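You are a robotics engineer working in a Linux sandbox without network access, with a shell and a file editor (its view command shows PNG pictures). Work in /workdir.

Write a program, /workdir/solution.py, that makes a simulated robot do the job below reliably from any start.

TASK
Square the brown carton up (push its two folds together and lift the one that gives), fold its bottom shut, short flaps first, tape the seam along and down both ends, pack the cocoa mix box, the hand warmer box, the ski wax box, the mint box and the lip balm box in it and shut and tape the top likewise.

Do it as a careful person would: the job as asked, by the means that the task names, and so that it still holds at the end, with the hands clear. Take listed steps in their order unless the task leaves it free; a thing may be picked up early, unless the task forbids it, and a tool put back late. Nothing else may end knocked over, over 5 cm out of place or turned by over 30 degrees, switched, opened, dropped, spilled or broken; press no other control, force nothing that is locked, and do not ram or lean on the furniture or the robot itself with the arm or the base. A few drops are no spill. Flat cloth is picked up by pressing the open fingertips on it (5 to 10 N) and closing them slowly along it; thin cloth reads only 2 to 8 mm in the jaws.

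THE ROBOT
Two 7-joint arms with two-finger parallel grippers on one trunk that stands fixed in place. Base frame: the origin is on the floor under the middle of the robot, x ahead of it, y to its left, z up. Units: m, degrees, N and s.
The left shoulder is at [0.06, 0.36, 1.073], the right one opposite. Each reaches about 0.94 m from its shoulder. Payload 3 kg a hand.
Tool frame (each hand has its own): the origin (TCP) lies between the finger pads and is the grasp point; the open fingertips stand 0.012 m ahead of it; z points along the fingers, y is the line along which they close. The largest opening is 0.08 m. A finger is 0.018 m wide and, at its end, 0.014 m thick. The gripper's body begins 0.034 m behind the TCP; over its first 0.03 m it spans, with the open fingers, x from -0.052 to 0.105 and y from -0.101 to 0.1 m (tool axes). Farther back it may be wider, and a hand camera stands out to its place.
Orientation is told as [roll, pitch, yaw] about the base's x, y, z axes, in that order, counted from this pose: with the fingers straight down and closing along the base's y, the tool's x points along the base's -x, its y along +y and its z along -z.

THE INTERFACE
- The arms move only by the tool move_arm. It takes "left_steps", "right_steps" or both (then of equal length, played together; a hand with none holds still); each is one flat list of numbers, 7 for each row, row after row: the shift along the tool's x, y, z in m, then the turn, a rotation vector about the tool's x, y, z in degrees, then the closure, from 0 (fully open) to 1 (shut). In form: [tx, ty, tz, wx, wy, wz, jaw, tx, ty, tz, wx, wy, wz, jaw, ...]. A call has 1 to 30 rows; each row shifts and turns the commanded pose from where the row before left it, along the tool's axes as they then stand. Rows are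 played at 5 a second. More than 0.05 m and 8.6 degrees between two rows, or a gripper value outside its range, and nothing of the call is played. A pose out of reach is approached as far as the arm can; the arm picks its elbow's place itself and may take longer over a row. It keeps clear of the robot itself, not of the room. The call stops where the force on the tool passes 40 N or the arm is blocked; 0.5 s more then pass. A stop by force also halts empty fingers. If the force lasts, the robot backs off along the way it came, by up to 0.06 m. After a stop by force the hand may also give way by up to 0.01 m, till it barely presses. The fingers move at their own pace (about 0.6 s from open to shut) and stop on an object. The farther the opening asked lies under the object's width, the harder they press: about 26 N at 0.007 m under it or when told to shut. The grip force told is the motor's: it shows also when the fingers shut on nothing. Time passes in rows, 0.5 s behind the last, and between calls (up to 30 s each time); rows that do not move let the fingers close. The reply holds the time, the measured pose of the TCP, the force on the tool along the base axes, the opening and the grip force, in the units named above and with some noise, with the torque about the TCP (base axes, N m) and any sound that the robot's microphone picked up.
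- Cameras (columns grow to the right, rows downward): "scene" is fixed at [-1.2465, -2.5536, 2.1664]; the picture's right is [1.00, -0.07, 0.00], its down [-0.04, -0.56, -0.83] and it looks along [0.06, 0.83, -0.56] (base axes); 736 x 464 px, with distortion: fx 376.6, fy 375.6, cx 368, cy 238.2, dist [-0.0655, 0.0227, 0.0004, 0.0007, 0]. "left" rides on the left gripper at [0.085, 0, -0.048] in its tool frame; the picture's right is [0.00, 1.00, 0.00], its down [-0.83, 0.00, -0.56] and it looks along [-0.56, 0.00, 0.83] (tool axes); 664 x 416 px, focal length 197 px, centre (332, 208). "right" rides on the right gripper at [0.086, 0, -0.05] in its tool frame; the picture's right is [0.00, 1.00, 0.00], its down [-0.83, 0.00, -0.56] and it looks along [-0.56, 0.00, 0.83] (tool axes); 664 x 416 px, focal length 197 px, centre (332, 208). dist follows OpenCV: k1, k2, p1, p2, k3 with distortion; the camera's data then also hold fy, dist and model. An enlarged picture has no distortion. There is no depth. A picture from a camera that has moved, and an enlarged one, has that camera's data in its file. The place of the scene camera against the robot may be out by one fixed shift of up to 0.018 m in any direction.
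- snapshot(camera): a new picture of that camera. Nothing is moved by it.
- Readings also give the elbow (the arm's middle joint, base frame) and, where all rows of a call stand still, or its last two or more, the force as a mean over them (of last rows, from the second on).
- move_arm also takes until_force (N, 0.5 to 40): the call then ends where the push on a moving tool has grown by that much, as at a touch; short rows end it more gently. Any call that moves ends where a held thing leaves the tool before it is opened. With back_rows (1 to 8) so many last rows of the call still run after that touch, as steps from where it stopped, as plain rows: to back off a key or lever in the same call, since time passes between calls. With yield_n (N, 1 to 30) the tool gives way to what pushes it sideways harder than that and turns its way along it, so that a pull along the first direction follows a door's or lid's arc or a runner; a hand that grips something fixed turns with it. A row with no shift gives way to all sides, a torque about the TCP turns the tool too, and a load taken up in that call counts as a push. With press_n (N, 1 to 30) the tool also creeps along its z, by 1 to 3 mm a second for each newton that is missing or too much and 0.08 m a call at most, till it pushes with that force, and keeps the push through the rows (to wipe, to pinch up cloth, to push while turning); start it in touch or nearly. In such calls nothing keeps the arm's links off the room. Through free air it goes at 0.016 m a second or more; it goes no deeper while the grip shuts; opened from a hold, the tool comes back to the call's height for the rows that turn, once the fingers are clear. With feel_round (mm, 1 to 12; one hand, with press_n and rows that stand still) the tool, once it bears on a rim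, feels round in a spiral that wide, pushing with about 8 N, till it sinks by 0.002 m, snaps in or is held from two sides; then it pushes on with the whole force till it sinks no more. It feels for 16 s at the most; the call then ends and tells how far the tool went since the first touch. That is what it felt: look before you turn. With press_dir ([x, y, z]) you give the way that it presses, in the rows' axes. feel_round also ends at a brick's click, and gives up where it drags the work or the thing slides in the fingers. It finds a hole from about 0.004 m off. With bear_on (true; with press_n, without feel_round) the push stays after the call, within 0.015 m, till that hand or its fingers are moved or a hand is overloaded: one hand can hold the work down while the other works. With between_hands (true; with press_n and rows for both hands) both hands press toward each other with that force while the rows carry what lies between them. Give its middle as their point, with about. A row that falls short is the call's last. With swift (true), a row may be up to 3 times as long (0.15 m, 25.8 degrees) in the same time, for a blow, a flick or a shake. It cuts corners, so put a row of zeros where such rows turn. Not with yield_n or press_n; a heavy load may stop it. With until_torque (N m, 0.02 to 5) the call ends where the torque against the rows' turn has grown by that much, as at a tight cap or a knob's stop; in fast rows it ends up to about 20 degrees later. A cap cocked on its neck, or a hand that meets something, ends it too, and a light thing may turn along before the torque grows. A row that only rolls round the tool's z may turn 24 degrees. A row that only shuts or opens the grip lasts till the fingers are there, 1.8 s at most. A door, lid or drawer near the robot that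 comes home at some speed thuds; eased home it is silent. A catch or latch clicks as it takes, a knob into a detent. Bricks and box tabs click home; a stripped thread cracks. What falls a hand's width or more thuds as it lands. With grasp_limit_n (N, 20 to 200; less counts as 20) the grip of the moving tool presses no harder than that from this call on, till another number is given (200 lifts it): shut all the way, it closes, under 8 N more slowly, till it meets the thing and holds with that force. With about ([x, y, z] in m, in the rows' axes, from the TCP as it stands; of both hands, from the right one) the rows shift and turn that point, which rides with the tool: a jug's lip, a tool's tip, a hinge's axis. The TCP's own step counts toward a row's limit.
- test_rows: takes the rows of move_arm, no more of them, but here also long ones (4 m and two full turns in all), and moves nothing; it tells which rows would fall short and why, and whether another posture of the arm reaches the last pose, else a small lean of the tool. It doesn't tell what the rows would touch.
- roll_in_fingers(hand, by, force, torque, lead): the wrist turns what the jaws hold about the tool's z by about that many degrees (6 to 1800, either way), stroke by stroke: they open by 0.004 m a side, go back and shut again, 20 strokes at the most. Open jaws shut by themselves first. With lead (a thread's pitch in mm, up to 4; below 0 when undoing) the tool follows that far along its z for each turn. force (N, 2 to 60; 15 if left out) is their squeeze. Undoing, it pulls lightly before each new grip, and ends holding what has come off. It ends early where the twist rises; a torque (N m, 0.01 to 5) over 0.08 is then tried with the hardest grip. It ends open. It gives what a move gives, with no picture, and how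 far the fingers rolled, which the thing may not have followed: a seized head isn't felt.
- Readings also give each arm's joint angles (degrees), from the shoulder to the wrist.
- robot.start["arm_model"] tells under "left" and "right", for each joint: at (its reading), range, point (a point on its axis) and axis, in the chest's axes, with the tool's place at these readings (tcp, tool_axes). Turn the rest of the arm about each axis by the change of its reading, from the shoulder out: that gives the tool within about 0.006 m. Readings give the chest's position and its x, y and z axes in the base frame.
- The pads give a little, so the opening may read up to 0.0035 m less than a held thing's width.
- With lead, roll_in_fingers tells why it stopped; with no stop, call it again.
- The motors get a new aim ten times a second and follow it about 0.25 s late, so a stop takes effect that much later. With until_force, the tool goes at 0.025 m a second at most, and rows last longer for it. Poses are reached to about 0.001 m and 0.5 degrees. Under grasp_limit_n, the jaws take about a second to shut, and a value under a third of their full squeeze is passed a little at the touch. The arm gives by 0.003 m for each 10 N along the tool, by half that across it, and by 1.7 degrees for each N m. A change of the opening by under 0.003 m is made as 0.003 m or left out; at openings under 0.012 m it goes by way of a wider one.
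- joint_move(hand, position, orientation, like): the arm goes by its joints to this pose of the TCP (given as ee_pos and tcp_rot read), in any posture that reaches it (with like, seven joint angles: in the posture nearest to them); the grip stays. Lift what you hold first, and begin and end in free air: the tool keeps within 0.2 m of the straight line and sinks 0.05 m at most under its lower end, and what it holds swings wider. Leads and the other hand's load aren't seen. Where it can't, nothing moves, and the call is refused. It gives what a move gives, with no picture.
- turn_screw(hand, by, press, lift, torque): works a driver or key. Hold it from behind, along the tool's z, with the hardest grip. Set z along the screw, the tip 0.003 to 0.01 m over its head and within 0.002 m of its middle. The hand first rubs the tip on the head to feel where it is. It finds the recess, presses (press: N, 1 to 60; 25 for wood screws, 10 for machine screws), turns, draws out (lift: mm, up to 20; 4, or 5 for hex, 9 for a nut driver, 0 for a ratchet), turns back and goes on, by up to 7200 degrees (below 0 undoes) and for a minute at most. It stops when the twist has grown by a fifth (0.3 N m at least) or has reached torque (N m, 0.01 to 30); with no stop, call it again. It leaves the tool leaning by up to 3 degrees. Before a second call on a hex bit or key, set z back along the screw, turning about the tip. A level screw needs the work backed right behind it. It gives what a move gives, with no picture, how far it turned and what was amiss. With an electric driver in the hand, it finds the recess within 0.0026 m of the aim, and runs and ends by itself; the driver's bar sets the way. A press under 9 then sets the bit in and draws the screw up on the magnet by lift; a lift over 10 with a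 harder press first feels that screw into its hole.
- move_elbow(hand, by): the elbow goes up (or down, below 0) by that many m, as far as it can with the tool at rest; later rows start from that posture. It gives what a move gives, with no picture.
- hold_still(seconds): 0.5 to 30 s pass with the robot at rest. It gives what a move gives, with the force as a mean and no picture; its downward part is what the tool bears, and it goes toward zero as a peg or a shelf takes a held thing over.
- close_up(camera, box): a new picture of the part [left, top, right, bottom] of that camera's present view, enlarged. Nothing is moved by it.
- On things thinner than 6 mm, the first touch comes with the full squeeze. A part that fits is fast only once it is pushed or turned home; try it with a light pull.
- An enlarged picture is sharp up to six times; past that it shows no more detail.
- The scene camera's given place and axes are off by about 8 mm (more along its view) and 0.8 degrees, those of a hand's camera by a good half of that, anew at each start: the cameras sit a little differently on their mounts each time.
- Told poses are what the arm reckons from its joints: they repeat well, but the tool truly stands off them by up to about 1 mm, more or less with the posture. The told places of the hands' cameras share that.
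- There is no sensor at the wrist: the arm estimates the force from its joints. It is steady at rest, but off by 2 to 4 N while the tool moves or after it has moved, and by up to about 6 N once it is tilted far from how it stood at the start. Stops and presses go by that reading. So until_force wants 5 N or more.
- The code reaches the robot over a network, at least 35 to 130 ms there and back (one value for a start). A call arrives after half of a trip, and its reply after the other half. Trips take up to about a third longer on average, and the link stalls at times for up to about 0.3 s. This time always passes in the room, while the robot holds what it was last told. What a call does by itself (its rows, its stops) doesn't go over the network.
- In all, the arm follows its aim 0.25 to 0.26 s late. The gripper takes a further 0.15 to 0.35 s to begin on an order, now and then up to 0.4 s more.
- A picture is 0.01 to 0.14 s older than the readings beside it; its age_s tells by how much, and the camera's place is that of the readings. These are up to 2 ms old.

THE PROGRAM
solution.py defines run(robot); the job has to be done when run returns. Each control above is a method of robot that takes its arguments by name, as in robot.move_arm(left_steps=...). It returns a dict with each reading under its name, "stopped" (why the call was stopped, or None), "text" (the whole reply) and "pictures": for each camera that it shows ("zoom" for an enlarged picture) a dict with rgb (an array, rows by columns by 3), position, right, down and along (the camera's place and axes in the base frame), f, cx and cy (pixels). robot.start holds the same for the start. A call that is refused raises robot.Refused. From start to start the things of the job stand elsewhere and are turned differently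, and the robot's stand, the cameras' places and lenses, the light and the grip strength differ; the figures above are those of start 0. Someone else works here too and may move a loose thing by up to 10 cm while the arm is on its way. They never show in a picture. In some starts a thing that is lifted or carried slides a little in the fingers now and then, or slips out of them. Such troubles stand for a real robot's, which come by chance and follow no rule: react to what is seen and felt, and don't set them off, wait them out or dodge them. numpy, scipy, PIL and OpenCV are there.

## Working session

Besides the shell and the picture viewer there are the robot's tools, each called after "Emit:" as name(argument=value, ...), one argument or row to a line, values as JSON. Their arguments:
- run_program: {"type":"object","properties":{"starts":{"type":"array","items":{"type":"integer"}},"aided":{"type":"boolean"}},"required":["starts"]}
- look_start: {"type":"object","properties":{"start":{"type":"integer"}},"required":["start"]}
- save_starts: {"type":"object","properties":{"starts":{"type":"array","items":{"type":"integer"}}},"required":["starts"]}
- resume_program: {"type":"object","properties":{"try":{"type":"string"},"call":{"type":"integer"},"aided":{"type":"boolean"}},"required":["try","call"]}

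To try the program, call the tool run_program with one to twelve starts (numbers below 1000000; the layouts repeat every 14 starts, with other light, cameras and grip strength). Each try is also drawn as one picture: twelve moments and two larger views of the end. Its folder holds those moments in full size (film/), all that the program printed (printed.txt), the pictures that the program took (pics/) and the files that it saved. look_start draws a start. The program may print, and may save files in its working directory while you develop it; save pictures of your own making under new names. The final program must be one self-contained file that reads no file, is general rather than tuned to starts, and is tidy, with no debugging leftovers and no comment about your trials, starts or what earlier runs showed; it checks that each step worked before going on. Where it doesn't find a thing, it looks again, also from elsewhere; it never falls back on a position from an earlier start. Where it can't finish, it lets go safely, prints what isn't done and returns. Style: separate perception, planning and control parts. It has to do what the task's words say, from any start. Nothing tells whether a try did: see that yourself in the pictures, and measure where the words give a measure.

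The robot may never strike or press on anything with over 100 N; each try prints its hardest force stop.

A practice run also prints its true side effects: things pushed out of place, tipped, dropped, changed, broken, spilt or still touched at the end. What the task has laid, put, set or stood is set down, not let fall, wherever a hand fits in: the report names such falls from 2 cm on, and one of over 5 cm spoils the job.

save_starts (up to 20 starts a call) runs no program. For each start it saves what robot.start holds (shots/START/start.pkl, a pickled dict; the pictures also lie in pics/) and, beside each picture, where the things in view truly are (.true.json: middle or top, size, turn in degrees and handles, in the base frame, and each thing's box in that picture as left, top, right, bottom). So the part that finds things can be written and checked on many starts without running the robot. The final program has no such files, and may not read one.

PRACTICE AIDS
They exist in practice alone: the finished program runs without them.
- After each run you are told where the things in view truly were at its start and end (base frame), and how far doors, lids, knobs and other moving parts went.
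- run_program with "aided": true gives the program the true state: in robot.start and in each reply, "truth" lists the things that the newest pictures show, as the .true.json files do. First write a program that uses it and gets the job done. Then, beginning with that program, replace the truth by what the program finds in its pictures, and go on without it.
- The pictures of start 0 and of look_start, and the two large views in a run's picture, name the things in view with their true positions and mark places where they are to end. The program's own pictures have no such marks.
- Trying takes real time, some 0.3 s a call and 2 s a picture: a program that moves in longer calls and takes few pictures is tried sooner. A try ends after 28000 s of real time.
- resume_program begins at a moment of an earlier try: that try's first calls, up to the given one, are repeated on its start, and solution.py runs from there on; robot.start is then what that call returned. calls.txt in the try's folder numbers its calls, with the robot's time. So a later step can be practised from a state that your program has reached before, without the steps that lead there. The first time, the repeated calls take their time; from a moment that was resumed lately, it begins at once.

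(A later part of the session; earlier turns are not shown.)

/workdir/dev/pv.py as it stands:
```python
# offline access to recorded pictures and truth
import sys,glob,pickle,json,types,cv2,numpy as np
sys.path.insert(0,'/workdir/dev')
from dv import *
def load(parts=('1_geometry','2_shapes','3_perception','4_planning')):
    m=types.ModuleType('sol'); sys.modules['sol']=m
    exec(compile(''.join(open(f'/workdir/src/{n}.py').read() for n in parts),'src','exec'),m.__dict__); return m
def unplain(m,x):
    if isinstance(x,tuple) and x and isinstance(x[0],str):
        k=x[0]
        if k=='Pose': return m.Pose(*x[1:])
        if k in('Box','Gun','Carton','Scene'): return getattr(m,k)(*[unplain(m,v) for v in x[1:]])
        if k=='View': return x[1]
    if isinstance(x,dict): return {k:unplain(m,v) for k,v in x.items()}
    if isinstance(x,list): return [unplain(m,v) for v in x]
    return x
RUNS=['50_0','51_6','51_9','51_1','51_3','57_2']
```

```bash
cd /workdir && cat src/4_planning.py
```

```text
# ======================================================================================
# Planning: paths are lists of hand poses, by hand
# ======================================================================================

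SHOULDER = np.array([0.06, 0.36, 1.073])
USUAL_TABLE = 0.75  # a table's height, until it has been measured
WORK_PLACE = (0.66, -0.06)  # where both arms can work on the carton
WORK_YAW = -15.0
WORK_AREA = ((0.555, 0.92), (-0.5, 0.42))  # x and y within which boxes may be laid
SPREAD = -68.0  # about where the long flaps stay once they have been spread

SEAM_END = INNER_LENGTH / 2 + CARD
TAPE_DOWN = 0.052  # how far the tape runs down the end walls
FAR_SLOPE, NEAR_SLOPE = 110.0, 3.0  # of the gun on these walls
GUN_GRIP = Pose((-0.171, HANDLE.pose.p[1], -0.006), tool(pitch=14))  # in the gun's frame
GUN_READY = (0.1, 0.09, 90.0, -0.25)  # the key at which the gun comes and goes

# Two stacks of boxes, askew so that the fingers find room: middle and yaw in the carton.
FAR_STACK, NEAR_STACK = (0.043, -0.008, 27.0), (-0.046, 0.013, 207.0)
STACKS = dict(zip(GOODS, (FAR_STACK, FAR_STACK, NEAR_STACK, NEAR_STACK, NEAR_STACK)))
FLOOR, RIM = 2 * CARD - 0.001, LONG_HINGE + SHORT_HINGE - 0.002  # inside, over the table
PICK_PLAY, RELEASE_PLAY = 0.022, 0.008  # of the jaws round a box
GRASP_DEPTH = 0.004  # of the TCP under a box's top


def placed(frame, paths):
    return {hand: [frame @ pose for pose in path] for hand, path in paths.items()}


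def part(paths, start, stop=None):
    return {hand: path[start:stop] for hand, path in paths.items()}


def work_pose(table):
    return level(*WORK_PLACE, table, WORK_YAW)


# ---- Reach and ways through free air ----

def wrist_twist(hand, orientation):
    """The twist of an orientation, within the turn that this hand's last joint has."""
    return nearest(swing_and_twist(orientation)[1], -45 * SIDE[hand])


def in_reach(hand, pose):
    fingers = pose.R[:, 2]
    arm = pose.p - 0.207 * fingers - SHOULDER * (1, SIDE[hand], 1)
    along = arm @ fingers
    stretch = np.hypot(along, np.linalg.norm(arm - along * fingers) - 0.088)
    last_joint = SIDE[hand] * (wrist_twist(hand, pose.R) - bearing(arm))
    outward = fingers @ unit(arm * (1, 1, 0))  # the wrist cannot bend far up close to the robot
    return outward < stretch < 0.712 and -203 < last_joint < 112


def transit(scene, starts, twists, goals, load=None):
    """Up, across and down again, as low as is safe. A load is given in the tool frame."""
    ends = {hand: (swing_and_twist(starts[hand].R)[0], swing_and_twist(goal.R)[0],
                   twists[hand], wrist_twist(hand, goal.R)) for hand, goal in goals.items()}
    count = 1 + int(max(max(starts[hand].apart(goals[hand])[0] / 0.035,
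                            np.hypot(np.linalg.norm(s1 - s0), t1 - t0) / 7)
                        for hand, (s0, s1, t0, t1) in ends.items()))
    blocks = scene.blocks(without=[load.name] if load else [])
    carried = [block.surface(0.02) for block in load.blocks()] if load else []
    paths = {}
    for hand, (s0, s1, t0, t1) in ends.items():
        start, goal = starts[hand], goals[hand]
        gap = start.gap if goal.gap is None else goal.gap
        way = [Pose(start.p + k * (goal.p - start.p),
                    turn(s0 + k * (s1 - s0)) @ tool(t0 + k * (t1 - t0)), gap)
               for k in np.linspace(0, 1, count + 1)]
        clouds = [np.vstack([hand_points(pose), *(pose @ c for c in carried)]) for pose in way]
        for floor in scene.table + np.arange(0.075, 0.3, 0.025):
            lifts = [max(floor - cloud[:, 2].min(), 0) * Z for cloud in clouds]
            if clearance(np.vstack([c + up for c, up in zip(clouds, lifts)]), blocks) > 0.025:
                break
        way = [pose + up for pose, up in zip(way, lifts)]
        paths[hand] = [way[0].with_gap(None), *way[1:], goal]
    return paths


def parked(hand, table):
    return Pose((0.56, WORK_PLACE[1] + 0.34 * SIDE[hand], table + 0.34), tool(), FULL_GAP)


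def carton_viewpoints(carton):
    """Both hands above the carton, one to each side of it."""
    frame = level(*carton.pose.p, WORK_YAW / 2)
    return {hand: frame @ Pose((-0.07, 0.17 * side, 0.35), tool(0, -4, -12 * side), FULL_GAP)
            for hand, side in SIDE.items()}


def lookouts(scene):
    """One after another, poses of both hands from which to look over the table."""
    if scene.carton:
        yield carton_viewpoints(scene.carton)
    for x, y, yaw in ((0.58, 0.36, 0), (0.72, 0.3, 50), (0.76, 0.2, 100)):
        yield {hand: Pose((x, WORK_PLACE[1] + side * y, scene.table + 0.33),
                          tool(-side * yaw), FULL_GAP) for hand, side in SIDE.items()}


# ---- Squaring the carton up and turning it over ----

def at_folds(carton, opening, lift, left_tilt, right_tilt, play, shift=0.0):
    """Both hands' fingers at the two folds of the carton, with some play. It is opened by an
    angle, and its lower long wall is lifted about the crease that stays on the table."""
    crease = np.array([0, INNER_WIDTH / 2 * sin(carton.skew) - 0.109 + shift, 0.003])
    left = crease + 0.222 * (Y * cos(lift) + Z * sin(lift))
    right = crease + 0.151 * (Z * sin(opening - lift) - Y * cos(opening - lift))
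    across = unit(left - right)
    left = Pose(left + play * across, turn(-left_tilt * X)) @ Pose((0, 0.012, 0.012), tool(-90))
    right = (Pose(right + (0.003 - play) * across, turn(right_tilt * X))
             @ Pose((0, -0.004, 0.0095), tool(-90)))
    return {"left": carton.pose @ left.with_gap(0.04), "right": carton.pose @ right.with_gap(0.04)}


def squaring(carton):
    """The stages: down beside the folds and push them together; lift the one that gives and
    fold past square; ease back to square; leave. Also gives the result."""
    def follow(keys):
        keys = np.array(keys)
        steps = [at_folds(carton, *(a + (b - a) * k / 4))
                 for a, b in zip(keys, keys[1:]) for k in range(1, 5)]
        return {hand: [step[hand] for step in steps] for hand in SIDE}

    now, across = 90 - carton.skew, carton.pose.R @ Y
    beside, pushed = (at_folds(carton, now, 0, 0, 20, play) for play in (0.011, -0.003))
    keys = [(15, 0, 0, 20, -0.005), (30, 0, 0, 20, -0.005), (50, 0, 0, 15, -0.004),
            (70, 14, 15, 20, 0), (90, 25, 28, 22, 0), (120, 40, 35, 25, 0), (133, 48, 42, 32, 0)]
    together = {hand: [beside[hand] + 0.08 * Z, beside[hand], pushed[hand]] for hand in SIDE}
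    over = follow([(now, 0, 0, 20, -0.003), *(key for key in keys if key[0] > now + 8)])
    back = follow([(133, 48, 42, 32, 0, 0), (133, 48, 42, 32, 0, 0.06), (120, 52, 32, 36, 0, 0.06),
                   (105, 58, 14, 42, 0, 0.06), (92, 66, 0, 48, 0, 0.06), (84, 74, 0, 54, 0, 0.06)])
    left, right = back["left"][-1], back["right"][-1]
    back["left"] += [left] * 8
    back["right"] += [right + -0.002 * k * across for k in range(1, 9)]
    leave = {"left": [left + 0.04 * across, left + 0.08 * across],
             "right": [right + (0.02 * Z - 0.04 * across), right + (0.12 * Z - 0.07 * across)]}
    squared = Carton(carton.pose + across * (INNER_WIDTH / 2 * sin(carton.skew) - 0.092), "lying", -15)
    return (together, over, back, leave), squared


def wall_grip(frame, spot, roll, slant, reach):
    """Both hands' fingertips on the long walls, each at reach from the carton's middle."""
    up = turn(roll * Y) @ Z
    poses = {}
    for hand, side in SIDE.items():
        fingers = -side * Y * cos(slant) - up * sin(slant)
        back = up * cos(slant) - side * Y * sin(slant)
        axes = np.column_stack([back, np.cross(fingers, back), fingers])
        out = reach + TIP * cos(slant) + FINGER_HALF * sin(slant)
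        poses[hand] = frame @ Pose(np.add(spot, side * out * Y), axes, 0.06)
    return poses


def turning_over(carton, table):
    """Grip the carton by its long walls, tip it a quarter turn away from the robot and set
    it down at the work place. Gives the stages with their step lengths, and the result."""
    flaps, bottom_shut = carton.flaps, carton.flaps.max() > 45
    if carton.stance == "standing":
        result = Carton(work_pose(table) @ Pose(0.015 * X), "lying", 0, flaps)
        spot, roll, slants = (-0.035, 0, 0.012), -45, (8, 8)
    else:
        result = Carton(work_pose(table), "standing", 0, np.roll(flaps, 4))
        spot, roll, slants = (((-0.033, 0, 0.04), -85, (8, 15)) if bottom_shut
                              else ((0, 0, 0.055), -85, (5, 8)))
    touch = INNER_WIDTH / 2 + CARD
    squeeze = touch - 0.0095
    start, end = carton.middle, result.middle
    raised, over = (pose + (table + 0.19 - pose.p[2]) * Z for pose in (start, end))
    leaning = 0.1 * abs(sin(carton.skew))  # walls that lean are set straight by the grip
    end = end @ Pose(0.001 * Z, turn(90 * Y))

    def grips(frames, reach, shares):
        poses = [wall_grip(frame, spot, roll, np.interp(share, (0, 1), slants), reach)
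                 for frame, share in zip(frames, shares)]
        return {hand: [pose[hand] for pose in poses] for hand in SIDE}

    shares = np.linspace(0, 1, 11)
    swing = [raised.toward(over, k) @ Pose(R=turn(90 * k * Y)) for k in shares]
    stages = [(grips([start + 0.03 * Z], touch + leaning + 0.045, [0]), 0.02),
              (grips([start], touch + leaning + 0.012, [0]), 0.012),
              (grips([start], touch, [0]), 0.004),
              (grips([start], squeeze, [0]), 0.002),
              (grips(swing, squeeze, shares), 0.015),
              (grips([end], squeeze, [1]), 0.008),
              (grips([end], touch + 0.02, [1]), 0.004),
              (grips([end + 0.05 * Z], touch + 0.07, [1]), 0.02)]
    return stages, result


# ---- Folding the flaps of the upper end ----

def long_hinge(side):
    return np.array([0, side * (INNER_WIDTH + CARD) / 2, LONG_HINGE]), -side * Y


def short_hinge(side):
    return np.array([side * (INNER_LENGTH + CARD) / 2, 0, SHORT_HINGE]), -side * X


def on_flap(hinge, angle, radius, orientation, gap, face=1, finger=0):
    """The pose in which the fingers (or just one, by its side) bear on a flap at a radius
    from its hinge: on its outer face, or with face -1 on its inner one."""
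    point, inward = hinge
    along = Z * cos(angle) + inward * sin(angle)
    normal = face * (Z * sin(angle) - inward * cos(angle))
    points = finger_points(gap)
    if finger:
        points = points[points[:, 1] * finger > 0]
    tip = points[points[:, 2] > TIP - 1e-4].mean(axis=0)
    points = (points - tip) @ orientation.T
    sunk = (points[radius + points @ along < FLAP] @ normal).min()
    return Pose(point + radius * along + (CARD / 2 - sunk) * normal - orientation @ tip,
                orientation, gap)


def spreading(carton):
    """Each hand straddles a long flap and bends it outward, to make room for the hands."""
    keys = [(0, 30, 0.055), (-15, 30, 0.055), (-30, 30, 0.055), (-45, 25, 0.052), (-60, 20, 0.05),
            (-75, 10, 0.045), (-90, 0, 0.04), (-105, 0, 0.04), (-120, 0, 0.04), (-130, 0, 0.04)]
    paths = {}
    for (hand, side), now in zip(SIDE.items(), carton.flaps[LONG_FLAPS]):
        def at(angle, lean, radius):
            return on_flap(long_hinge(side), angle, radius, tool(roll=-side * lean), FULL_GAP,
                           face=-1, finger=-side)
        way = [at(*key) for key in keys]
        entry = way[0] + -side * (0.008 + FLAP * sin(max(now, 0))) * Y
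        paths[hand] = [entry + (0, 0.02 * side, 0.08), entry + 0.05 * Z, entry, *way,
                       way[-1] + 0.12 * Z]
    return placed(carton.middle, paths)


def folding_short(carton):
    """The left hand, leaning back under the right arm, folds the near short flap, and the
    right hand the far one."""
    keys = [(0, 0.055), (15, 0.055), (30, 0.055), (45, 0.052), (60, 0.048), (75, 0.04),
            (90, 0.036), (108, 0.036)]
    paths = {}
    for hand, end, pitch, now in (("left", -1, 41, carton.flaps[NEAR]),
                                  ("right", 1, 0, carton.flaps[FAR])):
        way = [on_flap(short_hinge(end), angle, radius, tool(pitch=pitch), 0.02)
               for angle, radius in keys]
        entry = way[0] + end * (0.012 - FLAP * sin(min(now, 0))) * X
        paths[hand] = [entry + 0.07 * Z, entry, *way, way[-1] + 0.1 * Z]
    return placed(carton.middle, paths)


def holding_short(carton):
    """The right hand's open fingers hold both short flaps down: over, down, and away."""
    down = Pose((0, -0.02, SHORT_HINGE + CARD / 2 + TIP - 0.004),
                turn(8 * X) @ tool(90), FULL_GAP)
    way = [down + 0.075 * Z, down, down + (0, -0.01, 0.085), down + (0, -0.15, 0.1)]
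    return placed(carton.middle, {"right": way})


def folding_long(carton, hand):
    """Shut fingers come under a spread long flap, fold it and press it down; then away."""
    side = SIDE[hand]
    keys = np.array([(-90, 48, 0.064), (-60, 55, 0.06), (-15, 55, 0.06), (45, 55, 0.049),
                     (75, 60, 0.044), (100, 60, 0.042)])
    first = np.clip(carton.flaps[LEFT if side > 0 else RIGHT] - 8, -88, -15)
    way = [on_flap(long_hinge(side), angle, np.interp(angle, keys[:, 0], keys[:, 2]),
                   tool(roll=-side * np.interp(angle, keys[:, 0], keys[:, 1])), 0.0)
           for angle in np.linspace(first, 100, 14)]
    entry = way[0] + 0.035 * side * Y
    path = [entry + (0, 0.02 * side, 0.07), entry, *way, way[-1] + (0, 0.04 * side, 0.06)]
    return placed(carton.middle, {hand: path})


def holding_seam(carton):
    """The left hand's two fingers shut both long flaps at the seam's near end."""
    top = np.array([-0.075, 0, LONG_HINGE + CARD / 2 + TIP * cos(40) + FINGER_HALF * sin(40)])
    keys = ((0.1, 0.08), (0.045, 0.08), (0.03, 0.07), (0.015, 0.06), (0.005, 0.055),
            (-0.008, 0.055))
    way = [Pose(top + height * Z, tool(pitch=40), gap) for height, gap in keys]
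    return placed(carton.middle, {"left": way})


def holding_beside_seam(carton):
    """From there the left hand goes over to holding the carton beside the seam; then away."""
    start = carton.middle.inverse() @ holding_seam(carton)["left"][-1]
    down = on_flap(long_hinge(1), 90, 0.022, tool(roll=-55), 0.0)
    way = [start + (-0.01, 0, 0.05), (start + (0, 0.12, 0.06)).with_gap(0.0),
           down + (0, 0.05, 0.04), down + 0.015 * Z, down + -0.006 * Z, down + (0, 0.03, 0.08)]
    return placed(carton.middle, {"left": way})


# ---- Taping ----

def taking_gun(gun):
    """Down over the handle, forward until a finger butts against the roll, and on down until
    the hand rests on the handle. Both contacts keep the gun from turning in the jaws."""
    keys = ((-0.009, 0.08, 0.048), (-0.009, 0.005, 0.048), (-0.009, 0.005, 0.028),
            (0.004, 0.005, 0.028), (0.004, -0.008, 0.028))
    return {"right": [gun.pose @ (GUN_GRIP + (x, 0, z)).with_gap(gap) for x, z, gap in keys]}


def gun_at(carton, along, height, slope, aside=0.0):
    """The gun's pose for a key: its roller's place along the seam and over it, its slope.

    The roller lays tape while the gun stands at 10 to 125 degrees to a face; at about 135
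    the blade cuts.
    """
    return carton.middle @ Pose((along, aside, LONG_HINGE + CARD / 2 + height),
                                turn(slope * Y) @ turn(90 * X))


def to_far_wall():
    return [(SEAM_END + 0.035, 0.08, FAR_SLOPE), (SEAM_END + 0.035, -TAPE_DOWN, FAR_SLOPE),
            (SEAM_END + ROLLER_RADIUS + 0.008, -TAPE_DOWN, FAR_SLOPE)]


def over_far_edge():
    """From the top of the far wall round its edge, to just over the seam."""
    arc = [(SEAM_END - 0.002 + 0.014 * cos(angle), 0.014 * sin(angle) - 0.002, FAR_SLOPE - angle / 5)
           for angle in (10, 40, 70)]
    return [*arc, (SEAM_END - 0.008, ROLLER_RADIUS + 0.006, 85)]


def along_seam(height):
    """At the height at which the roller presses: the far half, and the near half with the
    way round the edge to just before the near wall."""
    arc = [(0.002 - SEAM_END - 0.014 * sin(angle), (height + 0.002) * cos(angle) - 0.002,
            48 - angle / 4) for angle in (0, 25, 50, 75)]
    return ([(SEAM_END - 0.04, height, 75), (SEAM_END - 0.09, height, 75)],
            [(0.06 - SEAM_END, height, 65), (0.01 - SEAM_END, height, 52), *arc,
             (-SEAM_END - ROLLER_RADIUS - 0.006, -0.008, NEAR_SLOPE)])


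def cutting(along):
    """From the tape's end on the near wall: the cut, and away."""
    return ([(along, -TAPE_DOWN, 53), (-SEAM_END - 0.045, -TAPE_DOWN, 53)],
            [(-SEAM_END - 0.045, 0.07, 53), (0, 0.07, 75), GUN_READY])


# ---- Packing: all in the frame of the carton ----

def slots(packed, name):
    """The places where a box would lie firm and under the rim, the usual one first. Each is
    the pose of the middle of its underside, with x pointing to the nearer end wall."""
    size = np.array(GOODS[name][1])
    usual_x, usual_y, usual_yaw = STACKS[name]
    others = np.vstack([box.blocks()[0].surface(0.005) for box in packed.values()] or [[0, 0, -1]])
    steps = product(np.arange(-0.12, 0.121, 0.006), np.arange(-0.048, 0.05, 0.006),
                    (0, -27, -54, 27, 63))
    for dx, dy, dyaw in sorted(steps, key=lambda step: np.hypot(*step[:2]) + abs(step[2]) / 2000):
        x = usual_x + dx
        floor = level(x, usual_y + dy, FLOOR, nearest(usual_yaw + dyaw, 180 * (x < 0), 180))
        if (np.abs(floor @ (CUBE * size))[:, :2] > (INNER_LENGTH / 2, INNER_WIDTH / 2)).any():
            continue
        points = floor.inverse() @ others
        under = points[(np.abs(points[:, :2]) < size[:2] / 2 + 0.001).all(axis=1)]
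        height = under[:, 2].max(initial=0)
        support = under[under[:, 2] > height - 0.005, :2]
        firm = height == 0 or min(*support.max(axis=0), *-support.min(axis=0)) > 0.008
        if firm and FLOOR + height + size[2] < RIM:
            yield floor + height * Z


def setting_down(packed, slot, held):
    """The best pose in which to let go of a box that is held at a pose in the tool frame,
    and how far it would then still be above its slot.

    The hand is wider than the carton and stops at its rim. A box that has to go deeper is
    therefore tilted, so that one end touches down, and settles about that edge.
    """
    length, width, height = held.size
    panels = Carton(Pose(), "standing").bent([4, 5, 6, 7], 90).blocks()
    walls = panels[:4] + [panels[4 + number] for number in SHORT_FLAPS]
    others = [box.blocks()[0] for box in packed.values()]
    beside = [block for block in others if block.corners()[:, 2].max() > slot.p[2] + 0.006]
    skin = held.blocks()[0].surface(0.012)
    options = [(np.inf, None, np.inf)]
    for pitch in (10, 5, 15, 0, 20):
        box = Pose(R=tool(pitch=pitch)) @ held.pose
        end = -1 if box.R[2, 0] > 0 else 1
        edge = box @ (end * length / 2, 0, -height / 2)
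        pose = slot @ Pose(end * length / 2 * X - edge, tool(pitch=pitch), width + RELEASE_PLAY)
        if clearance(pose @ skin, walls + beside) < 0.001:
            continue
        cloud = hand_points(pose)
        for short in np.arange(-0.002, 0.02, 0.002):
            way = np.vstack([cloud + (short + up) * Z for up in (0, 0.025, 0.05)])
            if clearance(way, walls + others) > 0.004:
                tilt = np.degrees(np.arcsin(abs(box.R[2, 0])))
                options.append((short + tilt * 4e-5, pose + short * Z, short))
                break
    return min(options, key=lambda option: option[0])[1:]


def slot_and_grips(packed, name):
    """A slot for a box, and the hand's poses on it from which it can be set down there."""
    length, width, height = GOODS[name][1]
    choices = [(0, -lean) for lean in (0, -10, 10, -20)]
    choices += [(length / 2 - 0.016, -lean) for lean in (0, 10, 18, 25, 31, 37)]
    for slot in islice(slots(packed, name), 200):
        ranked = []
        for offset, pitch in choices:
            grip = Pose((offset, 0, height / 2 - GRASP_DEPTH), tool(pitch=pitch), width + PICK_PLAY)
            short = setting_down(packed, slot, Box(name, grip.inverse()))[1]
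            if short < 0.012:
                ranked.append((short + 5e-5 * abs(pitch) + 0.02 * offset, grip))
        if ranked:
            return slot, [grip for _, grip in sorted(ranked, key=lambda entry: entry[0])]
    raise Trouble(f"there is no place for the {name} in the carton")


@lru_cache(maxsize=None)
def usual_grips():
    """By name, the grips that the boxes need if all of them go where they usually do."""
    packed, grips = {}, {}
    for name, (_, size) in GOODS.items():
        slot, grips[name] = slot_and_grips(packed, name)
        packed[name] = Box(name, slot + size[2] / 2 * Z)
    return grips


def is_inside(box):
    low, high = np.sort(box.blocks()[0].corners(), axis=0)[[0, -1]]
    return (np.maximum(-low, high) < (SEAM_END + 0.004, INNER_WIDTH / 2 + 0.008, RIM + 0.004)).all()


# ---- Grasping a box ----

def is_free(scene, box, hand, pose, blocks, margin):
    """Whether a hand can come straight down to a pose at a box, and stays over the work."""
    if (not all(in_reach(hand, pose + up * Z) for up in (0, 0.12))
            or any(np.less(pose.apart(other), (0.13, 20)).all() for other in scene.missed)):
        return False
    cloud = hand_points(pose)
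    farthest = max(WORK_AREA[0][1], box.blocks()[0].corners()[:, 0].max() + 0.015)
    return (cloud[:, 2].min() > scene.table + 0.002
            and (cloud[:, 0] - 0.4 * (cloud[:, 2] - scene.table)).max() < farthest
            and all(clearance(cloud + up * Z, blocks) > margin for up in (0, 0.03, 0.06, 0.1)))


def hand_for(point):
    return "left" if point[1] > WORK_PLACE[1] else "right"


def grasp_to_pack(scene, box, grips, margin=0.004):
    """The best free one of these grips: the hand's pose, and the box in its tool frame."""
    if not box.lies_flat():
        return None
    blocks = scene.blocks(without=[box.name])
    for grip, half_turn in product(grips, (0, 180)):
        pose = box.upright() @ level(yaw=half_turn) @ grip
        if is_free(scene, box, hand_for(box.pose.p), pose, blocks, margin):
            return pose, Box(box.name, grip.inverse())
    return None


# ---- Moving a box to where it is out of the way and can be grasped ----

def any_grasps(scene, box):
    """The free grasps of a box that lies on any face, the plainest first: the hand's pose,
    and the box in its tool frame once the jaws have turned it into line."""
    blocks, options = scene.blocks(without=[box.name]), []
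    for frame in QUARTER_TURNS:
        length, width, height = np.abs(box.size @ frame)
        if (box.pose.R @ frame)[2, 2] < 0.7 or width > FULL_GAP - PICK_PLAY:
            continue
        for end, pitch, askew in product((0, 1, -1), range(-45, 46, 15), (0, 13, -13, 25, -25)):
            spot = (end * max(length / 2 - 0.016, 0), 0, height / 2 - GRASP_DEPTH)
            gap = min((width + 2 * FINGER_HALF * abs(sin(askew))) / cos(askew) + PICK_PLAY, FULL_GAP)
            grasp, grip = (Pose(R=frame) @ Pose(spot, tool(yaw, pitch), gap) for yaw in (askew, 0))
            options.append((20 * abs(end) + abs(pitch) + 3 * abs(askew), box.pose @ grasp, grip))
    for _, grasp, grip in sorted(options, key=lambda option: option[0]):
        if (is_free(scene, box, hand_for(box.pose.p), grasp, blocks, 0.005)
                and clearance(grasp @ palm_points(), box.blocks()) > 0.005):
            yield grasp, Box(box.name, grip.inverse())


def laying_down(scene, hand, held, old, is_good):
    """The hand's pose that lays its box at a good place near its old one, on the same face.
    For a box that does not lie flat, a place is good where it can be pushed over."""
    stance = max(QUARTER_TURNS, key=lambda frame: frame[2] @ old.R[2])
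    gap = np.abs(held.pose.R[1]) @ held.size + PICK_PLAY
    blocks = scene.blocks(without=[held.name])
    skin = Block(Pose(), held.size).surface(0.012)
    (near, far), (right, left) = WORK_AREA
    places = [level(x, y, scene.table + np.abs(stance[2]) @ held.size / 2, yaw) @ Pose(R=stance)
              for x in np.arange(near + 0.035, far - 0.08, 0.025)
              for y in np.arange(right, left, 0.025) if hand_for((x, y)) == hand
              for yaw in range(0, 360, 30)]
    for place in sorted(places, key=lambda pose: np.linalg.norm(pose.p - old.p)):
        box, points = Box(held.name, place), place @ skin
        release = (place @ held.pose.inverse()).with_gap(min(gap, FULL_GAP))
        if (points[:, 0].min() > near and in_reach(hand, release)
                and clearance(points, blocks) > 0.02
                and is_free(scene, box, hand, release, blocks, 0.008)
                and (is_good(box) if box.lies_flat() else toppling(scene, box))):
            return release
    return None


def grasp_to_move(scene, box, is_good):
    """A grasp from which a box can be laid down at a good place, or None."""
    hand = hand_for(box.pose.p)
    return next(((grasp, held) for grasp, held in islice(any_grasps(scene, box), 6)
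                 if laying_down(scene, hand, held, grasp @ held.pose, is_good)), None)


def toppling(scene, box):
    """For a box on its side or end: the fingertips' way that pushes it over, or None."""
    if abs(box.pose.R[2, 2]) > sin(8):
        return None
    hand, blocks = hand_for(box.pose.p), scene.blocks(without=[box.name])
    thickness, height = box.size[2], np.abs(box.pose.R[2]) @ box.size
    for pitch, side, half_turn in product((0, 20, -20), (1, -1), (0, 180)):
        heading = bearing(side * box.pose.R[:, 2])
        edge = level(*box.pose.p[:2], scene.table, heading) @ Pose(thickness / 2 * X)
        fallen = Box(box.name, edge @ Pose(R=turn(90 * Y)) @ edge.inverse() @ box.pose)
        fingers = Pose(R=tool(half_turn, pitch), gap=0.02)
        lead = max((fingers @ (x, 0, TIP) for x in (FINGER_HALF, -FINGER_HALF)), key=X.dot)
        touches = [turn(angle * Y) @ (-thickness, 0, height - 0.009) for angle in range(0, 51, 10)]
        way = [edge @ (fingers + (touch - lead)) for touch in [touches[0] - 0.02 * X, *touches]]
        skin = fallen.blocks()[0].surface()
        if (clearance(skin, blocks) > 0.012 and skin[:, 0].min() > WORK_AREA[0][0]
                and skin[:, 0].max() < WORK_AREA[0][1]
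                and all(is_free(scene, box, hand, pose, blocks, 0.006) for pose in way[::3])):
            return way
    return None


def fingers_on(scene, box, shift, blocks):
    """A hand's pose with its fingertips on a box, from which it can go on by a shift."""
    length, width, height = box.size
    for pitch, yaw in product((0, 30, 40), (90, 270, 60, 120, 240, 300, 0, 180, 30, 150, 210, 330)):
        span = min(length / max(abs(sin(yaw)), 1e-3), width / max(abs(cos(yaw)), 1e-3))
        grip = Pose((height / 2 + TIP * cos(pitch) + FINGER_HALF * sin(pitch)) * Z,
                    tool(yaw, pitch), max(span - 0.048, 0.012))
        grip += np.multiply(grip.p - grip @ (FINGER_HALF * (pitch > 0), 0, TIP), (1, 1, 0))
        pose = box.upright() @ grip
        if all(is_free(scene, box, hand_for(box.pose.p), pose + share * shift, blocks, 0.008)
               for share in (0, 0.5, 1)):
            return pose
    return None


def dragging(scene, box):
    """For a box that cannot be grasped: the hand's pose on its top, and the shortest shift
    that takes it well out to where it can be; or None."""
    blocks = scene.blocks(without=[box.name])
    skin = box.blocks()[0].surface(0.012)
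    room = min(clearance(skin, blocks) - 0.001, 0.006)
    for distance, heading in product((0.03, 0.045, 0.06, 0.09, 0.12, 0.15), range(0, 360, 10)):
        shift = distance * turn(heading * Z) @ X
        way = np.vstack([skin + share * shift for share in np.linspace(0, 1, 8)])
        if (box.lies_flat() and way[:, 0].min() > WORK_AREA[0][0] and clearance(way, blocks) > room
                and all(any(any_grasps(scene, Box(box.name, box.pose + share * shift)))
                        for share in (0.8, 1))):
            pose = fingers_on(scene, box, shift, blocks)
            if pose:
                return pose, shift
    return None


def packing_scene(scene, name):
    """The table as it will be when a box's turn to be packed has come."""
    carton = Carton(work_pose(scene.table), "standing").bent([4, 5, 6, 7], 90)
    later = list(GOODS)[list(GOODS).index(name):]
    return replace(scene, carton=carton.bent(LONG_FLAPS, SPREAD), packed={},
                   loose={other: box for other, box in scene.loose.items() if other in later})


def needed_room(scene):
    """Points just over the table that the hands and the carton will pass through."""
    clouds = [Block(work_pose(scene.table), (0.3, 0.2, 0.02)).surface(0.015)]
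    if scene.carton.stance == "flat":
        for paths in squaring(scene.carton)[0]:
            clouds += [hand_points(pose) for path in paths.values() for pose in path]
    points = np.vstack(clouds)
    return points[points[:, 2] < scene.table + 0.06]
```

```bash
cd /workdir && cut -c1-260 runs/060_start1/log.txt | head -70
```

```text
== find the things (call 0, t 0)
  1 t1.4 attempt>survey l[600,180,1073]F[0,0,1]w80 r[600,-300,1073]F[0,0,1]w80 
   see flat [2, 3]: flat[699,-164,740] yaw-11.3 skew88.0 [0,0,0,0,0,0,0,0] ag0.95  
  4 t4.6 survey>travel l[731,-7,1000]F[0,0,1]w80 r[668,-322,1000]F[0,-1,0]w80  [713,-87,742]-101/0
  7 t8.2 survey>travel l[731,-7,1000]F[1,0,0]w80 r[668,-322,1000]F[0,0,0]w80 
  10 t11.7 survey>travel l[731,-7,1000]F[0,-1,1]w80 r[669,-321,1000]F[0,0,0]w80  [713,-87,742]-101/0
   mounts {'l': '[1,0,-6][-3,2,0]', 'r': '[0,-1,0][-3,6,-2]'} table 0.7441 flat[699,-161,744] yaw-10.8 skew88.0 [0,0,0,0,0,0,0,0]
   see gun [11, 12]: tape gun[942,-586,773] yaw2.7 tilt0 ag0.91 4s 
   see box [11, 12]: cocoa mix box[847,263,762] yaw173.4 tilt0 ag0.99 OFF[-2,-1,4]-1 fl0  
   see box [11, 12]: hand warmer box[693,299,762] yaw82.6 tilt0 ag0.95 OFF[1,-1,4]-0 fl0  
   see box [11, 12]: ski wax box[731,167,758] yaw11.0 tilt0 ag0.99 OFF[-1,-2,4]-2 fl0  
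   see box [11, 12]: mint box[665,-410,756] yaw160.4 tilt0 ag0.97 OFF[-1,1,4]-1 fl0  
   see box [11, 12]: lip balm box[865,-255,755] yaw96.1 tilt0 ag0.99 OFF[-2,0,4]-2 fl0  
  13 t23.0 feel_table>travel l[578,198,806]F[0,-2,1]w0  [713,-87,742]-101/0
  14 t24.6 survey>feel_table l[578,198,771]F[0,0,1]w0  [713,-87,742]-101/0
  15 t26.9 survey>feel_table l[578,198,752]F[1,-1,1]w0  [713,-87,742]-101/0 stopped in row 8 (left hand): the force on the tool changed by as much as was asked; the commanded pose now lies on the row's line, as far along as th
  16 t28.1 survey>feel_table l[580,200,806]F[0,1,-1]w0  [713,-87,742]-101/0
   mounts {'l': '[0,-4,-3][-4,3,0]', 'r': '[0,-4,4][-2,5,-2]'} table 0.7396 flat[699,-161,740] yaw-10.8 skew88.0 [0,0,0,0,0,0,0,0]; tape gun[942,-586,769] yaw2.5 tilt0; cocoa mix box[847,263,758] yaw173.7 tilt0; hand warmer box[692,299,758] yaw83.0 tilt0; ski 
== make room for the carton (call 16, t 28.1)
  17 t35.4 park>travel l[559,280,1080]F[0,0,0]w80  [713,-87,742]-101/0
  18 t39.6 approach>travel r[866,-256,847]F[0,0,0]w27  [713,-87,742]-101/0
   see box [19]: lip balm box[866,-255,751] yaw96.5 tilt0 ag0.97  
  20 t42.6 approach_box>approach r[867,-255,847]F[0,-1,0]w27  [713,-87,742]-101/0
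  21 t44.6 shift>drag r[868,-255,780]F[0,0,0]w27  [713,-87,742]-101/0
  22 t48.8 shift>drag r[849,-310,776]F[0,2,8]w27  [713,-87,742]-101/0
  23 t50.5 shift>drag r[848,-311,861]F[-1,-1,0]w27  [713,-87,742]-101/0
   see box [24]: lip balm box[846,-310,751] yaw96.4 tilt0 ag0.96  
  25 t55.5 approach>travel r[849,-332,828]F[-1,-1,0]w74  [713,-87,742]-101/0
   see box [26]: lip balm box[847,-310,751] yaw97.3 tilt0 ag0.97  
  27 t57.2 approach_box>approach r[850,-332,828]F[-1,-1,0]w74  [713,-87,742]-101/0
  28 t59.2 shift>take_box r[849,-331,758]F[0,0,0]w74  [713,-87,742]-101/0
  29 t62.2 take_box>grip r[849,-331,758]F[0,0,0]w42  [713,-87,742]-101/0
  30 t63.3 is_holding>wait   [713,-87,742]-101/0
  31 t64.9 take_box>take_hold r[849,-332,807]F[-1,0,-2]w42  [713,-87,742]-101/0
  32 t72.4 lay_box_down>travel r[637,-451,837]F[2,1,-2]w42  [713,-87,742]-101/0
  33 t74.4 lay_box_down>travel r[595,-476,798]F[-1,0,-1]w42  [713,-87,742]-101/0
   see held [34]: lip balm box[626,-477,796] yaw-4.0 tilt2 ag0.84 moved[10,-1,4][0,-2,-4] OFF[5,4,6]-0 fl0  
TROUBLE make room for the carton there is no room for the lip balm box
== recover (call 34)
  35 t76.3 is_holding>wait   [713,-87,742]-101/0
  36 t77.9 _logged_recover>recover r[594,-476,816]F[-2,0,-2]w42  [713,-87,742]-101/0
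  37 t80.5 _logged_recover>recover r[595,-476,1016]F[0,0,-1]w42  [713,-87,742]-101/0
TROUBLE recover there is no room for the lip balm box
== recover (call 37)
  38 t82.3 is_holding>wait   [713,-87,742]-101/0
TROUBLE recover there is no room for the lip balm box
== recover (call 38)
  39 t84.1 is_holding>wait   [713,-87,742]-101/0
TROUBLE recover there is no room for the lip balm box
== recover (call 39)
  40 t86.0 is_holding>wait   [713,-87,742]-101/0
TROUBLE recover there is no room for the lip balm box
== recover (call 40)
  41 t87.8 is_holding>wait   [713,-87,742]-101/0
TROUBLE recover there is no room for the lip balm box
== recover (call 41)
  42 t89.7 is_holding>wait   [713,-87,742]-101/0
TROUBLE recover there is no room for the lip balm box
== recover (call 42)
  43 t91.5 is_holding>wait   [713,-87,742]-101/0
TROUBLE recover there is no room for the lip balm box
END call 43 t 91.5 real 93 cpu 24
```

```bash
cd /workdir && grep -n "^==\|TROUBLE\|see \|mounts\|out of reach\|stopp" runs/060_start3/log.txt | cut -c1-230 | head -75
```

```text
1:== find the things (call 0, t 0)
3:   see flat [2, 3]: flat[689,-4,745] yaw8.8 skew88.0 [0,0,0,0,0,0,0,0] ag0.96  
7:   mounts {'l': '[0,2,3][1,-3,0]', 'r': '[-2,-3,-1][0,-5,0]'} table 0.7409 flat[691,-7,741] yaw9.1 skew88.0 [0,0,0,0,0,0,0,0]
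8:   see gun [11, 12]: tape gun[887,-447,770] yaw1.6 tilt0 ag0.91 4s 
9:   see box [11, 12]: cocoa mix box[898,119,759] yaw-3.1 tilt0 ag1.00  
10:   see box [11, 12]: hand warmer box[859,254,759] yaw3.2 tilt0 ag0.99  
11:   see box [11, 12]: ski wax box[712,269,755] yaw110.7 tilt0 ag1.00  
12:   see box [11, 12]: mint box[772,-264,753] yaw130.9 tilt0 ag0.99  
13:   see box [11, 12]: lip balm box[588,-274,752] yaw145.5 tilt0 ag0.99  
16:  15 t27.8 survey>feel_table l[581,360,752]F[0,-2,2]w0  [679,67,742]-81/0 stopped in row 8 (left hand): the force on the tool changed by as much as was asked; the commanded pose now lies on the row's line, as far along as th
18:   mounts {'l': '[0,2,3][2,-1,-1]', 'r': '[-2,-3,0][2,-5,0]'} table 0.7399 flat[692,-7,740] yaw9.1 skew88.0 [0,0,0,0,0,0,0,0]; tape gun[887,-447,769] yaw1.5 tilt0; cocoa mix box[899,119,758] yaw-3.3 tilt0; hand warmer box[859,2
19:== make room for the carton (call 16, t 29.0)
22:   see box [19]: mint box[772,-265,752] yaw130.6 tilt0 ag0.97  
29:   see held [26]: mint box[665,-498,790] yaw-119.5 tilt0 ag0.94 moved[-1,-1,-1][0,0,1]  
33:   see box [30]: mint box[665,-501,752] yaw-120.4 tilt0 ag0.95  
35:   see box [32]: lip balm box[588,-275,751] yaw146.5 tilt0 ag0.97  
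42:   see held [39]: lip balm box[590,-275,790] yaw-89.6 tilt0 ag0.89 moved[-1,0,-2][0,0,1]  
46:   see box [43]: lip balm box[591,-278,751] yaw-90.5 tilt0 ag0.97  
47:== square the carton up (call 43, t 85.3)
49:   see there [45, 46]: True  
60:   see carton [57, 58]: lying[696,-33,740] yaw8.9 skew-10.0 [0,0,0,0,0,0,0,0] ag0.82 MOVED 0.010 0  
61:== stand the carton bottom up (call 58, t 132.7)
63:   see there [60, 61]: True  
73:   see carton [71, 72]: standing[661,-60,740] yaw-15.3 skew0.9 [1,-1,-1,0,0,0,0,0] ag0.74 5s 
74:== spread the long bottom flaps (call 72, t 160.3)
76:   see there [74, 75]: True  
83:   see carton [82, 83]: standing[662,-62,740] yaw-15.0 skew0.2 [-74,-73,0,-3,0,0,0,0] ag0.78  
84:== fold the short bottom flaps (call 83, t 190.3)
86:   see there [85, 86]: True  
93:   see carton [93, 94]: standing[663,-62,740] yaw-15.3 skew-0.4 [-74,-73,62,61,0,0,0,0] ag0.85  
94:== fold the long bottom flaps (call 94, t 220.6)
97:   see there [97]: True  
110:   see carton [110, 111]: standing[658,-61,740] yaw-15.9 skew-1.7 [41,40,55,63,0,0,0,0] ag0.78 OFF[1,0,0]-0 fl32  
111:== tape the bottom (call 111, t 277.6)
114:   see there [114]: True  
118:   see carton [118, 119]: standing[657,-61,740] yaw-15.8 skew-1.3 [91,91,90,87,0,0,0,0] ag0.86  
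120:   see gun [121]: tape gun[889,-445,769] yaw2.2 tilt0 ag0.81  
131:   see held [132]: tape gun[794,-103,983] yaw162.3 tilt89 ag0.76 moved[17,-1,3][0,0,0] OFF[-5,5,-17]-7 fl0  
132:  133 t318.3 tape_far_wall>guide r[891,-115,1158]F[-1,2,-4]w22  [678,12,866]164/90 right hand out of reach, approached as far as the arm can: row 2 (row 2: joint 7 at its end (1 is at the shoulder); short by 0.008 m and 0.0 de
133:TROUBLE tape the bottom the right arm cannot reach a pose
134:== recover (call 133)
140:  139 t331.8 recover>return_gun r[701,-419,758]F[-2,-1,-1]w22 bB40 fB40 lB87 rB87 [678,12,866]164/90 stopped in row 9 (right hand): the force on the tool changed by as much as was asked; the commanded pose now lies on the row'
143:   see gun [142]: tape gun[877,-443,769] yaw2.6 tilt0 ag0.80 MOVED 0.012 0 OFF[4,3,0]1 fl0  
145:   see carton [144, 145]: standing[658,-62,740] yaw-16.0 skew-1.1 [41,40,90,87,0,0,0,0] ag0.82  
146:   see gun [146, 147]: tape gun[875,-445,769] yaw2.0 tilt0 ag0.92  
147:   see box [146, 147]: cocoa mix box[900,119,758] yaw-2.6 tilt0 ag0.98  
148:   see box [146, 147]: hand warmer box[859,254,758] yaw3.8 tilt0 ag0.98  
149:   see box [146, 147]: ski wax box[713,269,754] yaw110.6 tilt0 ag0.98  
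150:   see box [146, 147]: mint box[665,-500,752] yaw-120.5 tilt0 ag0.98  
151:   see box [146, 147]: lip balm box[591,-278,751] yaw-90.9 tilt0 ag0.97  
152:== tape the bottom (call 147, t 337.9)
155:   see there [150]: True  
159:   see carton [154, 155]: standing[657,-61,740] yaw-15.9 skew-0.5 [91,91,90,88,0,0,0,0] ag0.83  
161:   see gun [157]: tape gun[877,-443,769] yaw2.6 tilt0 ag0.82 OFF[4,4,0]1 fl0  
172:   see held [168]: tape gun[794,-105,986] yaw165.0 tilt90 ag0.87 moved[15,-1,3][0,0,0] OFF[-4,4,-14]-5 fl0  
202:  198 t445.1 tape_seam>guide r[382,30,1002]F[0,2,-2]w22 bB87 fB87 [675,13,866]164/90 right hand out of reach, approached as far as the arm can: row 22 (row 22: joint 1, 5 at its end (1 is at the shoulder); short by 0.008 m and
203:TROUBLE tape the bottom the right arm cannot reach a pose
204:== recover (call 198)
212:  206 t461.4 recover>return_gun r[688,-418,758]F[-1,-1,-1]w22 bB87 fB87 [675,13,866]164/90 stopped in row 9 (right hand): the force on the tool changed by as much as was asked; the commanded pose now lies on the row's line, as
215:   see gun [209]: tape gun[864,-441,769] yaw3.1 tilt0 ag0.79 MOVED 0.012 0  
217:   see carton [211, 212]: standing[656,-62,740] yaw-16.3 skew-0.6 [91,89,77,84,0,0,0,0] ag0.81  
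218:   see gun [213, 214]: tape gun[863,-444,769] yaw2.3 tilt0 ag0.95  
219:   see box [213, 214]: cocoa mix box[900,119,758] yaw-2.8 tilt0 ag0.95  
220:   see box [213, 214]: hand warmer box[859,254,758] yaw3.4 tilt0 ag0.99  
221:   see box [213, 214]: ski wax box[712,269,754] yaw110.4 tilt0 ag0.99  
222:   see box [213, 214]: mint box[664,-500,752] yaw-120.6 tilt0 ag0.98  
223:   see box [213, 214]: lip balm box[591,-278,751] yaw-91.3 tilt0 ag0.98  
228:== tape the bottom (call 218, t 482.9)
230:   see there [220]: True  
234:   see carton [224, 225]: standing[654,-61,740] yaw-16.1 skew-0.6 [87,87,90,81,0,0,0,0] ag0.87  
236:   see gun [227]: tape gun[864,-441,769] yaw3.0 tilt0 ag0.82  
247:   see held [238]: tape gun[789,-105,986] yaw162.8 tilt89 ag0.72 moved[17,-1,4][0,0,0] OFF[-4,3,-16]-5 fl0  
289:TROUBLE tape the bottom the tape was not heard to go on all the way
290:== recover (call 279)
296:  285 t625.5 recover>return_gun r[674,-418,758]F[0,1,-2]w22 bB87 fB87 [674,13,866]165/90 stopped in row 9 (right hand): the force on the tool changed by as much as was asked; the commanded pose now lies on the row's line, as f
```

```bash
cd /workdir && cat dev/pt.py; cat dev/p5.py
```

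```text
# perception test helpers
from pv import *
import time
m=load(); globals().update({k:v for k,v in m.__dict__.items() if not k.startswith('__')})
MOUNTS={r:{h:Pose(*p) for h,p in v.items()} for r,v in pickle.load(open('/workdir/dev/mounts.pkl','rb')).items()}
def view(r,call,mounts=None):
    p,s=shot(r,call); v=View(s['hand'],p,s['reading'],(mounts or MOUNTS.get(r) or {}).get(s['hand'],Pose())); v.rgb=p['rgb']; v.call=call; return v
def cases(r):
    for k,v,a,o,t in dev(r)['cases']: yield k,unplain(m,v),unplain(m,a),unplain(m,o),t
def err(a,b,period=180):
    if a is None: return 'NONE'
    d=(a.pose.p-b.pose.p)*1000; s=f"{d[0]:.1f},{d[1]:.1f},{d[2]:.1f} yaw{nearest(a.pose.yaw-b.pose.yaw,0,period):.1f}"
    if isinstance(a,Carton): s+=f" skew{a.skew-b.skew:.1f} fl{np.round(a.flaps-b.flaps)[:4].astype(int).tolist()}"
    return s
def draw(v,things,reach=0.007,sc=1.5,blind=True):
    im=cv2.resize(v.rgb[:,:,::-1],None,fx=sc,fy=sc,interpolation=cv2.INTER_CUBIC)
    if blind:
        k=cv2.resize(v.screen,im.shape[1::-1],interpolation=cv2.INTER_NEAREST)<8; im[k]=im[k]*0.7+np.array([76,0,76])
    for t in things:
        if t is None: continue
        o=Outline(v,t.parts(),reach); B=[b for _,b in t.parts()]
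        if not len(o.numbers): continue
        px=v.project(in_room(B,o.numbers,o.samples))[0][0]; ok=o.confirmed
        for p,g in zip(px,ok): cv2.circle(im,tuple(np.round(((p+0.5)*sc-0.5)*8).astype(int).tolist()),10,(0,255,0) if g else (0,0,255),-1,cv2.LINE_AA,3)
    im=im[::-1,::-1].copy(); cv2.putText(im,str(v.call),(3,14),0,0.5,(0,0,0),3); cv2.putText(im,str(v.call),(3,14),0,0.5,(0,255,255),1); return im
def sheet(ims,cols,out='/workdir/v/a.png'):
    while len(ims)%cols: ims=ims+[ims[0]*0]
    cv2.imwrite(out,np.vstack([np.hstack(ims[i:i+cols]) for i in range(0,len(ims),cols)]))
from p4 import *
ims=[]
for spec in sys.argv[1:]:
    r,c=spec.split(':'); c=int(c)
    k,vs,a,o,S=next(x for x in walk(r) if x[1][0]==c)
    W,f,o=one(r,k,vs,a,o,S); print(spec,k,'guess',err(a[0],o),'found',err(f,o),getattr(o,'skew',''),getattr(o,'flaps',''),[round(agreement(W,t),2) for t in (f,o) if t])
    for v in W:
        ims+=[draw(v,[t],sc=1.2,blind=False)[20:420,130:670] for t in (f,o)]
sheet(ims,4 if len(ims)>2 else 2)
```

```bash
cd /workdir && sed -n 111,132p runs/060_start3/log.txt | cut -c1-200; sed -n 172,203p runs/060_start3/log.txt | cut -c1-220
```

```text
== tape the bottom (call 111, t 277.6)
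  112 t281.6 park>travel r[560,-400,1080]F[0,0,-1]w80 bB40 fB40 lB87 rB87 [679,12,866]164/90
  113 t284.0 approach>travel l[584,-41,1034]F[-1,1,2]w80 bB40 fB40 lB87 rB87 [679,12,866]164/90
   see there [114]: True  
  115 t285.0 approach_carton>approach l[585,-40,1034]F[-2,2,2]w80 bB40 fB40 lB87 rB87 [679,12,866]164/90
  116 t289.8 attempt>tape l[584,-41,934]F[1,0,16]w54  [678,12,866]164/90
  117 t291.6 tape>travel r[566,-280,1090]F[0,0,0]w80  [678,12,866]164/90
   see carton [118, 119]: standing[657,-61,740] yaw-15.8 skew-1.3 [91,91,90,87,0,0,0,0] ag0.86  
  120 t295.0 approach>travel r[707,-420,843]F[0,-1,0]w48  [678,12,866]164/90
   see gun [121]: tape gun[889,-445,769] yaw2.2 tilt0 ag0.81  
  122 t296.0 take_gun>approach r[708,-419,842]F[1,0,0]w48  [678,12,866]164/90
  123 t298.9 tape>take_gun r[708,-419,768]F[0,2,1]w28  [678,12,866]164/90
  124 t300.9 tape>take_gun r[721,-419,768]F[-2,2,1]w28  [678,12,866]164/90
  125 t304.1 tape>take_gun r[722,-419,758]F[-2,1,6]w28  [678,12,866]164/90
  126 t305.3 take_gun>grip r[722,-419,758]F[-2,1,6]w22  [678,12,866]164/90
  127 t306.4 is_holding>wait   [678,12,866]164/90
  128 t308.1 take_gun>take_hold r[722,-419,805]F[-1,0,-4]w22  [678,12,866]164/90
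  129 t309.0 attempt>tape l[584,-41,934]F[0,0,17]w54  [678,12,866]164/90
  130 t313.8 tape>travel r[718,-328,1180]F[-1,1,-4]w22  [678,12,866]164/90
  131 t316.6 tape_far_wall>guide r[888,-116,1148]F[1,0,-6]w22  [678,12,866]164/90
   see held [132]: tape gun[794,-103,983] yaw162.3 tilt89 ag0.76 moved[17,-1,3][0,0,0] OFF[-5,5,-17]-7 fl0  
  133 t318.3 tape_far_wall>guide r[891,-115,1158]F[-1,2,-4]w22  [678,12,866]164/90 right hand out of reach, approached as far as the arm can: row 2 (row 2: joint 7 at its end (1 is at the shoulder); s
   see held [168]: tape gun[794,-105,986] yaw165.0 tilt90 ag0.87 moved[15,-1,3][0,0,0] OFF[-4,4,-14]-5 fl0  
  169 t384.3 tape_far_wall>guide r[880,-112,1032]F[0,1,-4]w22  [677,11,866]164/90
  170 t385.7 press_roller>press r[878,-111,1031]F[1,2,-4]w22  [677,11,866]164/90
  171 t387.1 press_roller>press r[876,-111,1031]F[1,1,-5]w22  [677,11,866]164/90
  172 t388.5 press_roller>press r[874,-110,1031]F[2,0,-5]w22  [677,11,866]164/90
  173 t389.9 press_roller>press r[872,-110,1031]F[2,1,-6]w22  [677,11,866]164/90
  174 t391.3 press_roller>press r[871,-109,1031]F[2,1,-6]w22  [677,11,866]164/90
  175 t392.7 press_roller>press r[868,-109,1031]F[2,1,-5]w22  [677,11,866]164/90
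  176 t394.1 press_roller>press r[866,-108,1031]F[1,0,-6]w22  [677,11,866]164/90
  177 t395.5 press_roller>press r[865,-107,1031]F[2,0,-5]w22  [677,11,866]164/90
  178 t396.9 press_roller>press r[863,-108,1032]F[3,0,-5]w22  [677,11,867]164/90
  179 t398.3 press_roller>press r[861,-107,1031]F[3,-1,-4]w22  [677,11,867]164/90
  180 t399.7 press_roller>press r[860,-107,1031]F[3,-1,-5]w22  [677,11,867]164/90
  181 t401.0 press_roller>press r[858,-106,1031]F[3,-1,-6]w22  [677,11,867]164/90 heard: rip
  182 t402.2 tape_far_wall>guide r[857,-106,1037]F[4,0,-6]w23  [677,12,867]164/90
  183 t404.6 tape_far_wall>guide r[854,-105,1079]F[0,0,-4]w22  [677,11,866]164/90
  184 t410.6 tape_seam>guide r[778,-84,1126]F[1,0,-5]w22  [677,11,866]164/90
  185 t412.0 press_roller>press r[777,-84,1124]F[1,1,-4]w22  [677,11,866]164/90
  186 t413.4 press_roller>press r[778,-83,1122]F[0,1,-4]w22  [677,11,866]164/90
  187 t414.8 press_roller>press r[778,-83,1120]F[1,1,-5]w22  [677,11,866]164/90
  188 t416.2 press_roller>press r[778,-84,1117]F[1,1,-4]w22  [677,11,866]164/90
  189 t417.6 press_roller>press r[778,-84,1116]F[0,1,-3]w22  [677,11,866]164/90
  190 t419.0 press_roller>press r[778,-83,1114]F[0,1,-3]w22  [677,11,866]164/90
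  191 t420.3 press_roller>press r[777,-83,1112]F[0,0,-2]w22  [677,11,866]164/90
  192 t421.7 press_roller>press r[778,-83,1110]F[0,1,-3]w22  [677,11,866]164/90
  193 t426.3 tape_seam>guide r[667,-52,1110]F[1,0,-6]w22  [677,11,866]164/90 heard: snap
  194 t428.1 tape>tape_seam l[575,-37,976]F[-1,-2,2]w56 bB86 fB86 [675,13,866]164/90 heard: rip
  195 t431.9 tape>tape_seam l[675,2,953]F[-1,-1,-2]w0 bB86 fB86 [675,13,866]164/90
  196 t433.5 tape>tape_seam l[674,1,937]F[-2,0,11]w0 bB86 fB86 [675,13,866]164/90
  197 t440.1 tape_seam>guide r[475,3,1089]F[1,0,0]w22 bB87 fB87 [675,13,866]164/90 heard: rip, rip, rip, rip
  198 t445.1 tape_seam>guide r[382,30,1002]F[0,2,-2]w22 bB87 fB87 [675,13,866]164/90 right hand out of reach, approached as far as the arm can: row 22 (row 22: joint 1, 5 at its end (1 is at the shoulder); short by 0.008
TROUBLE tape the bottom the right arm cannot reach a pose
```

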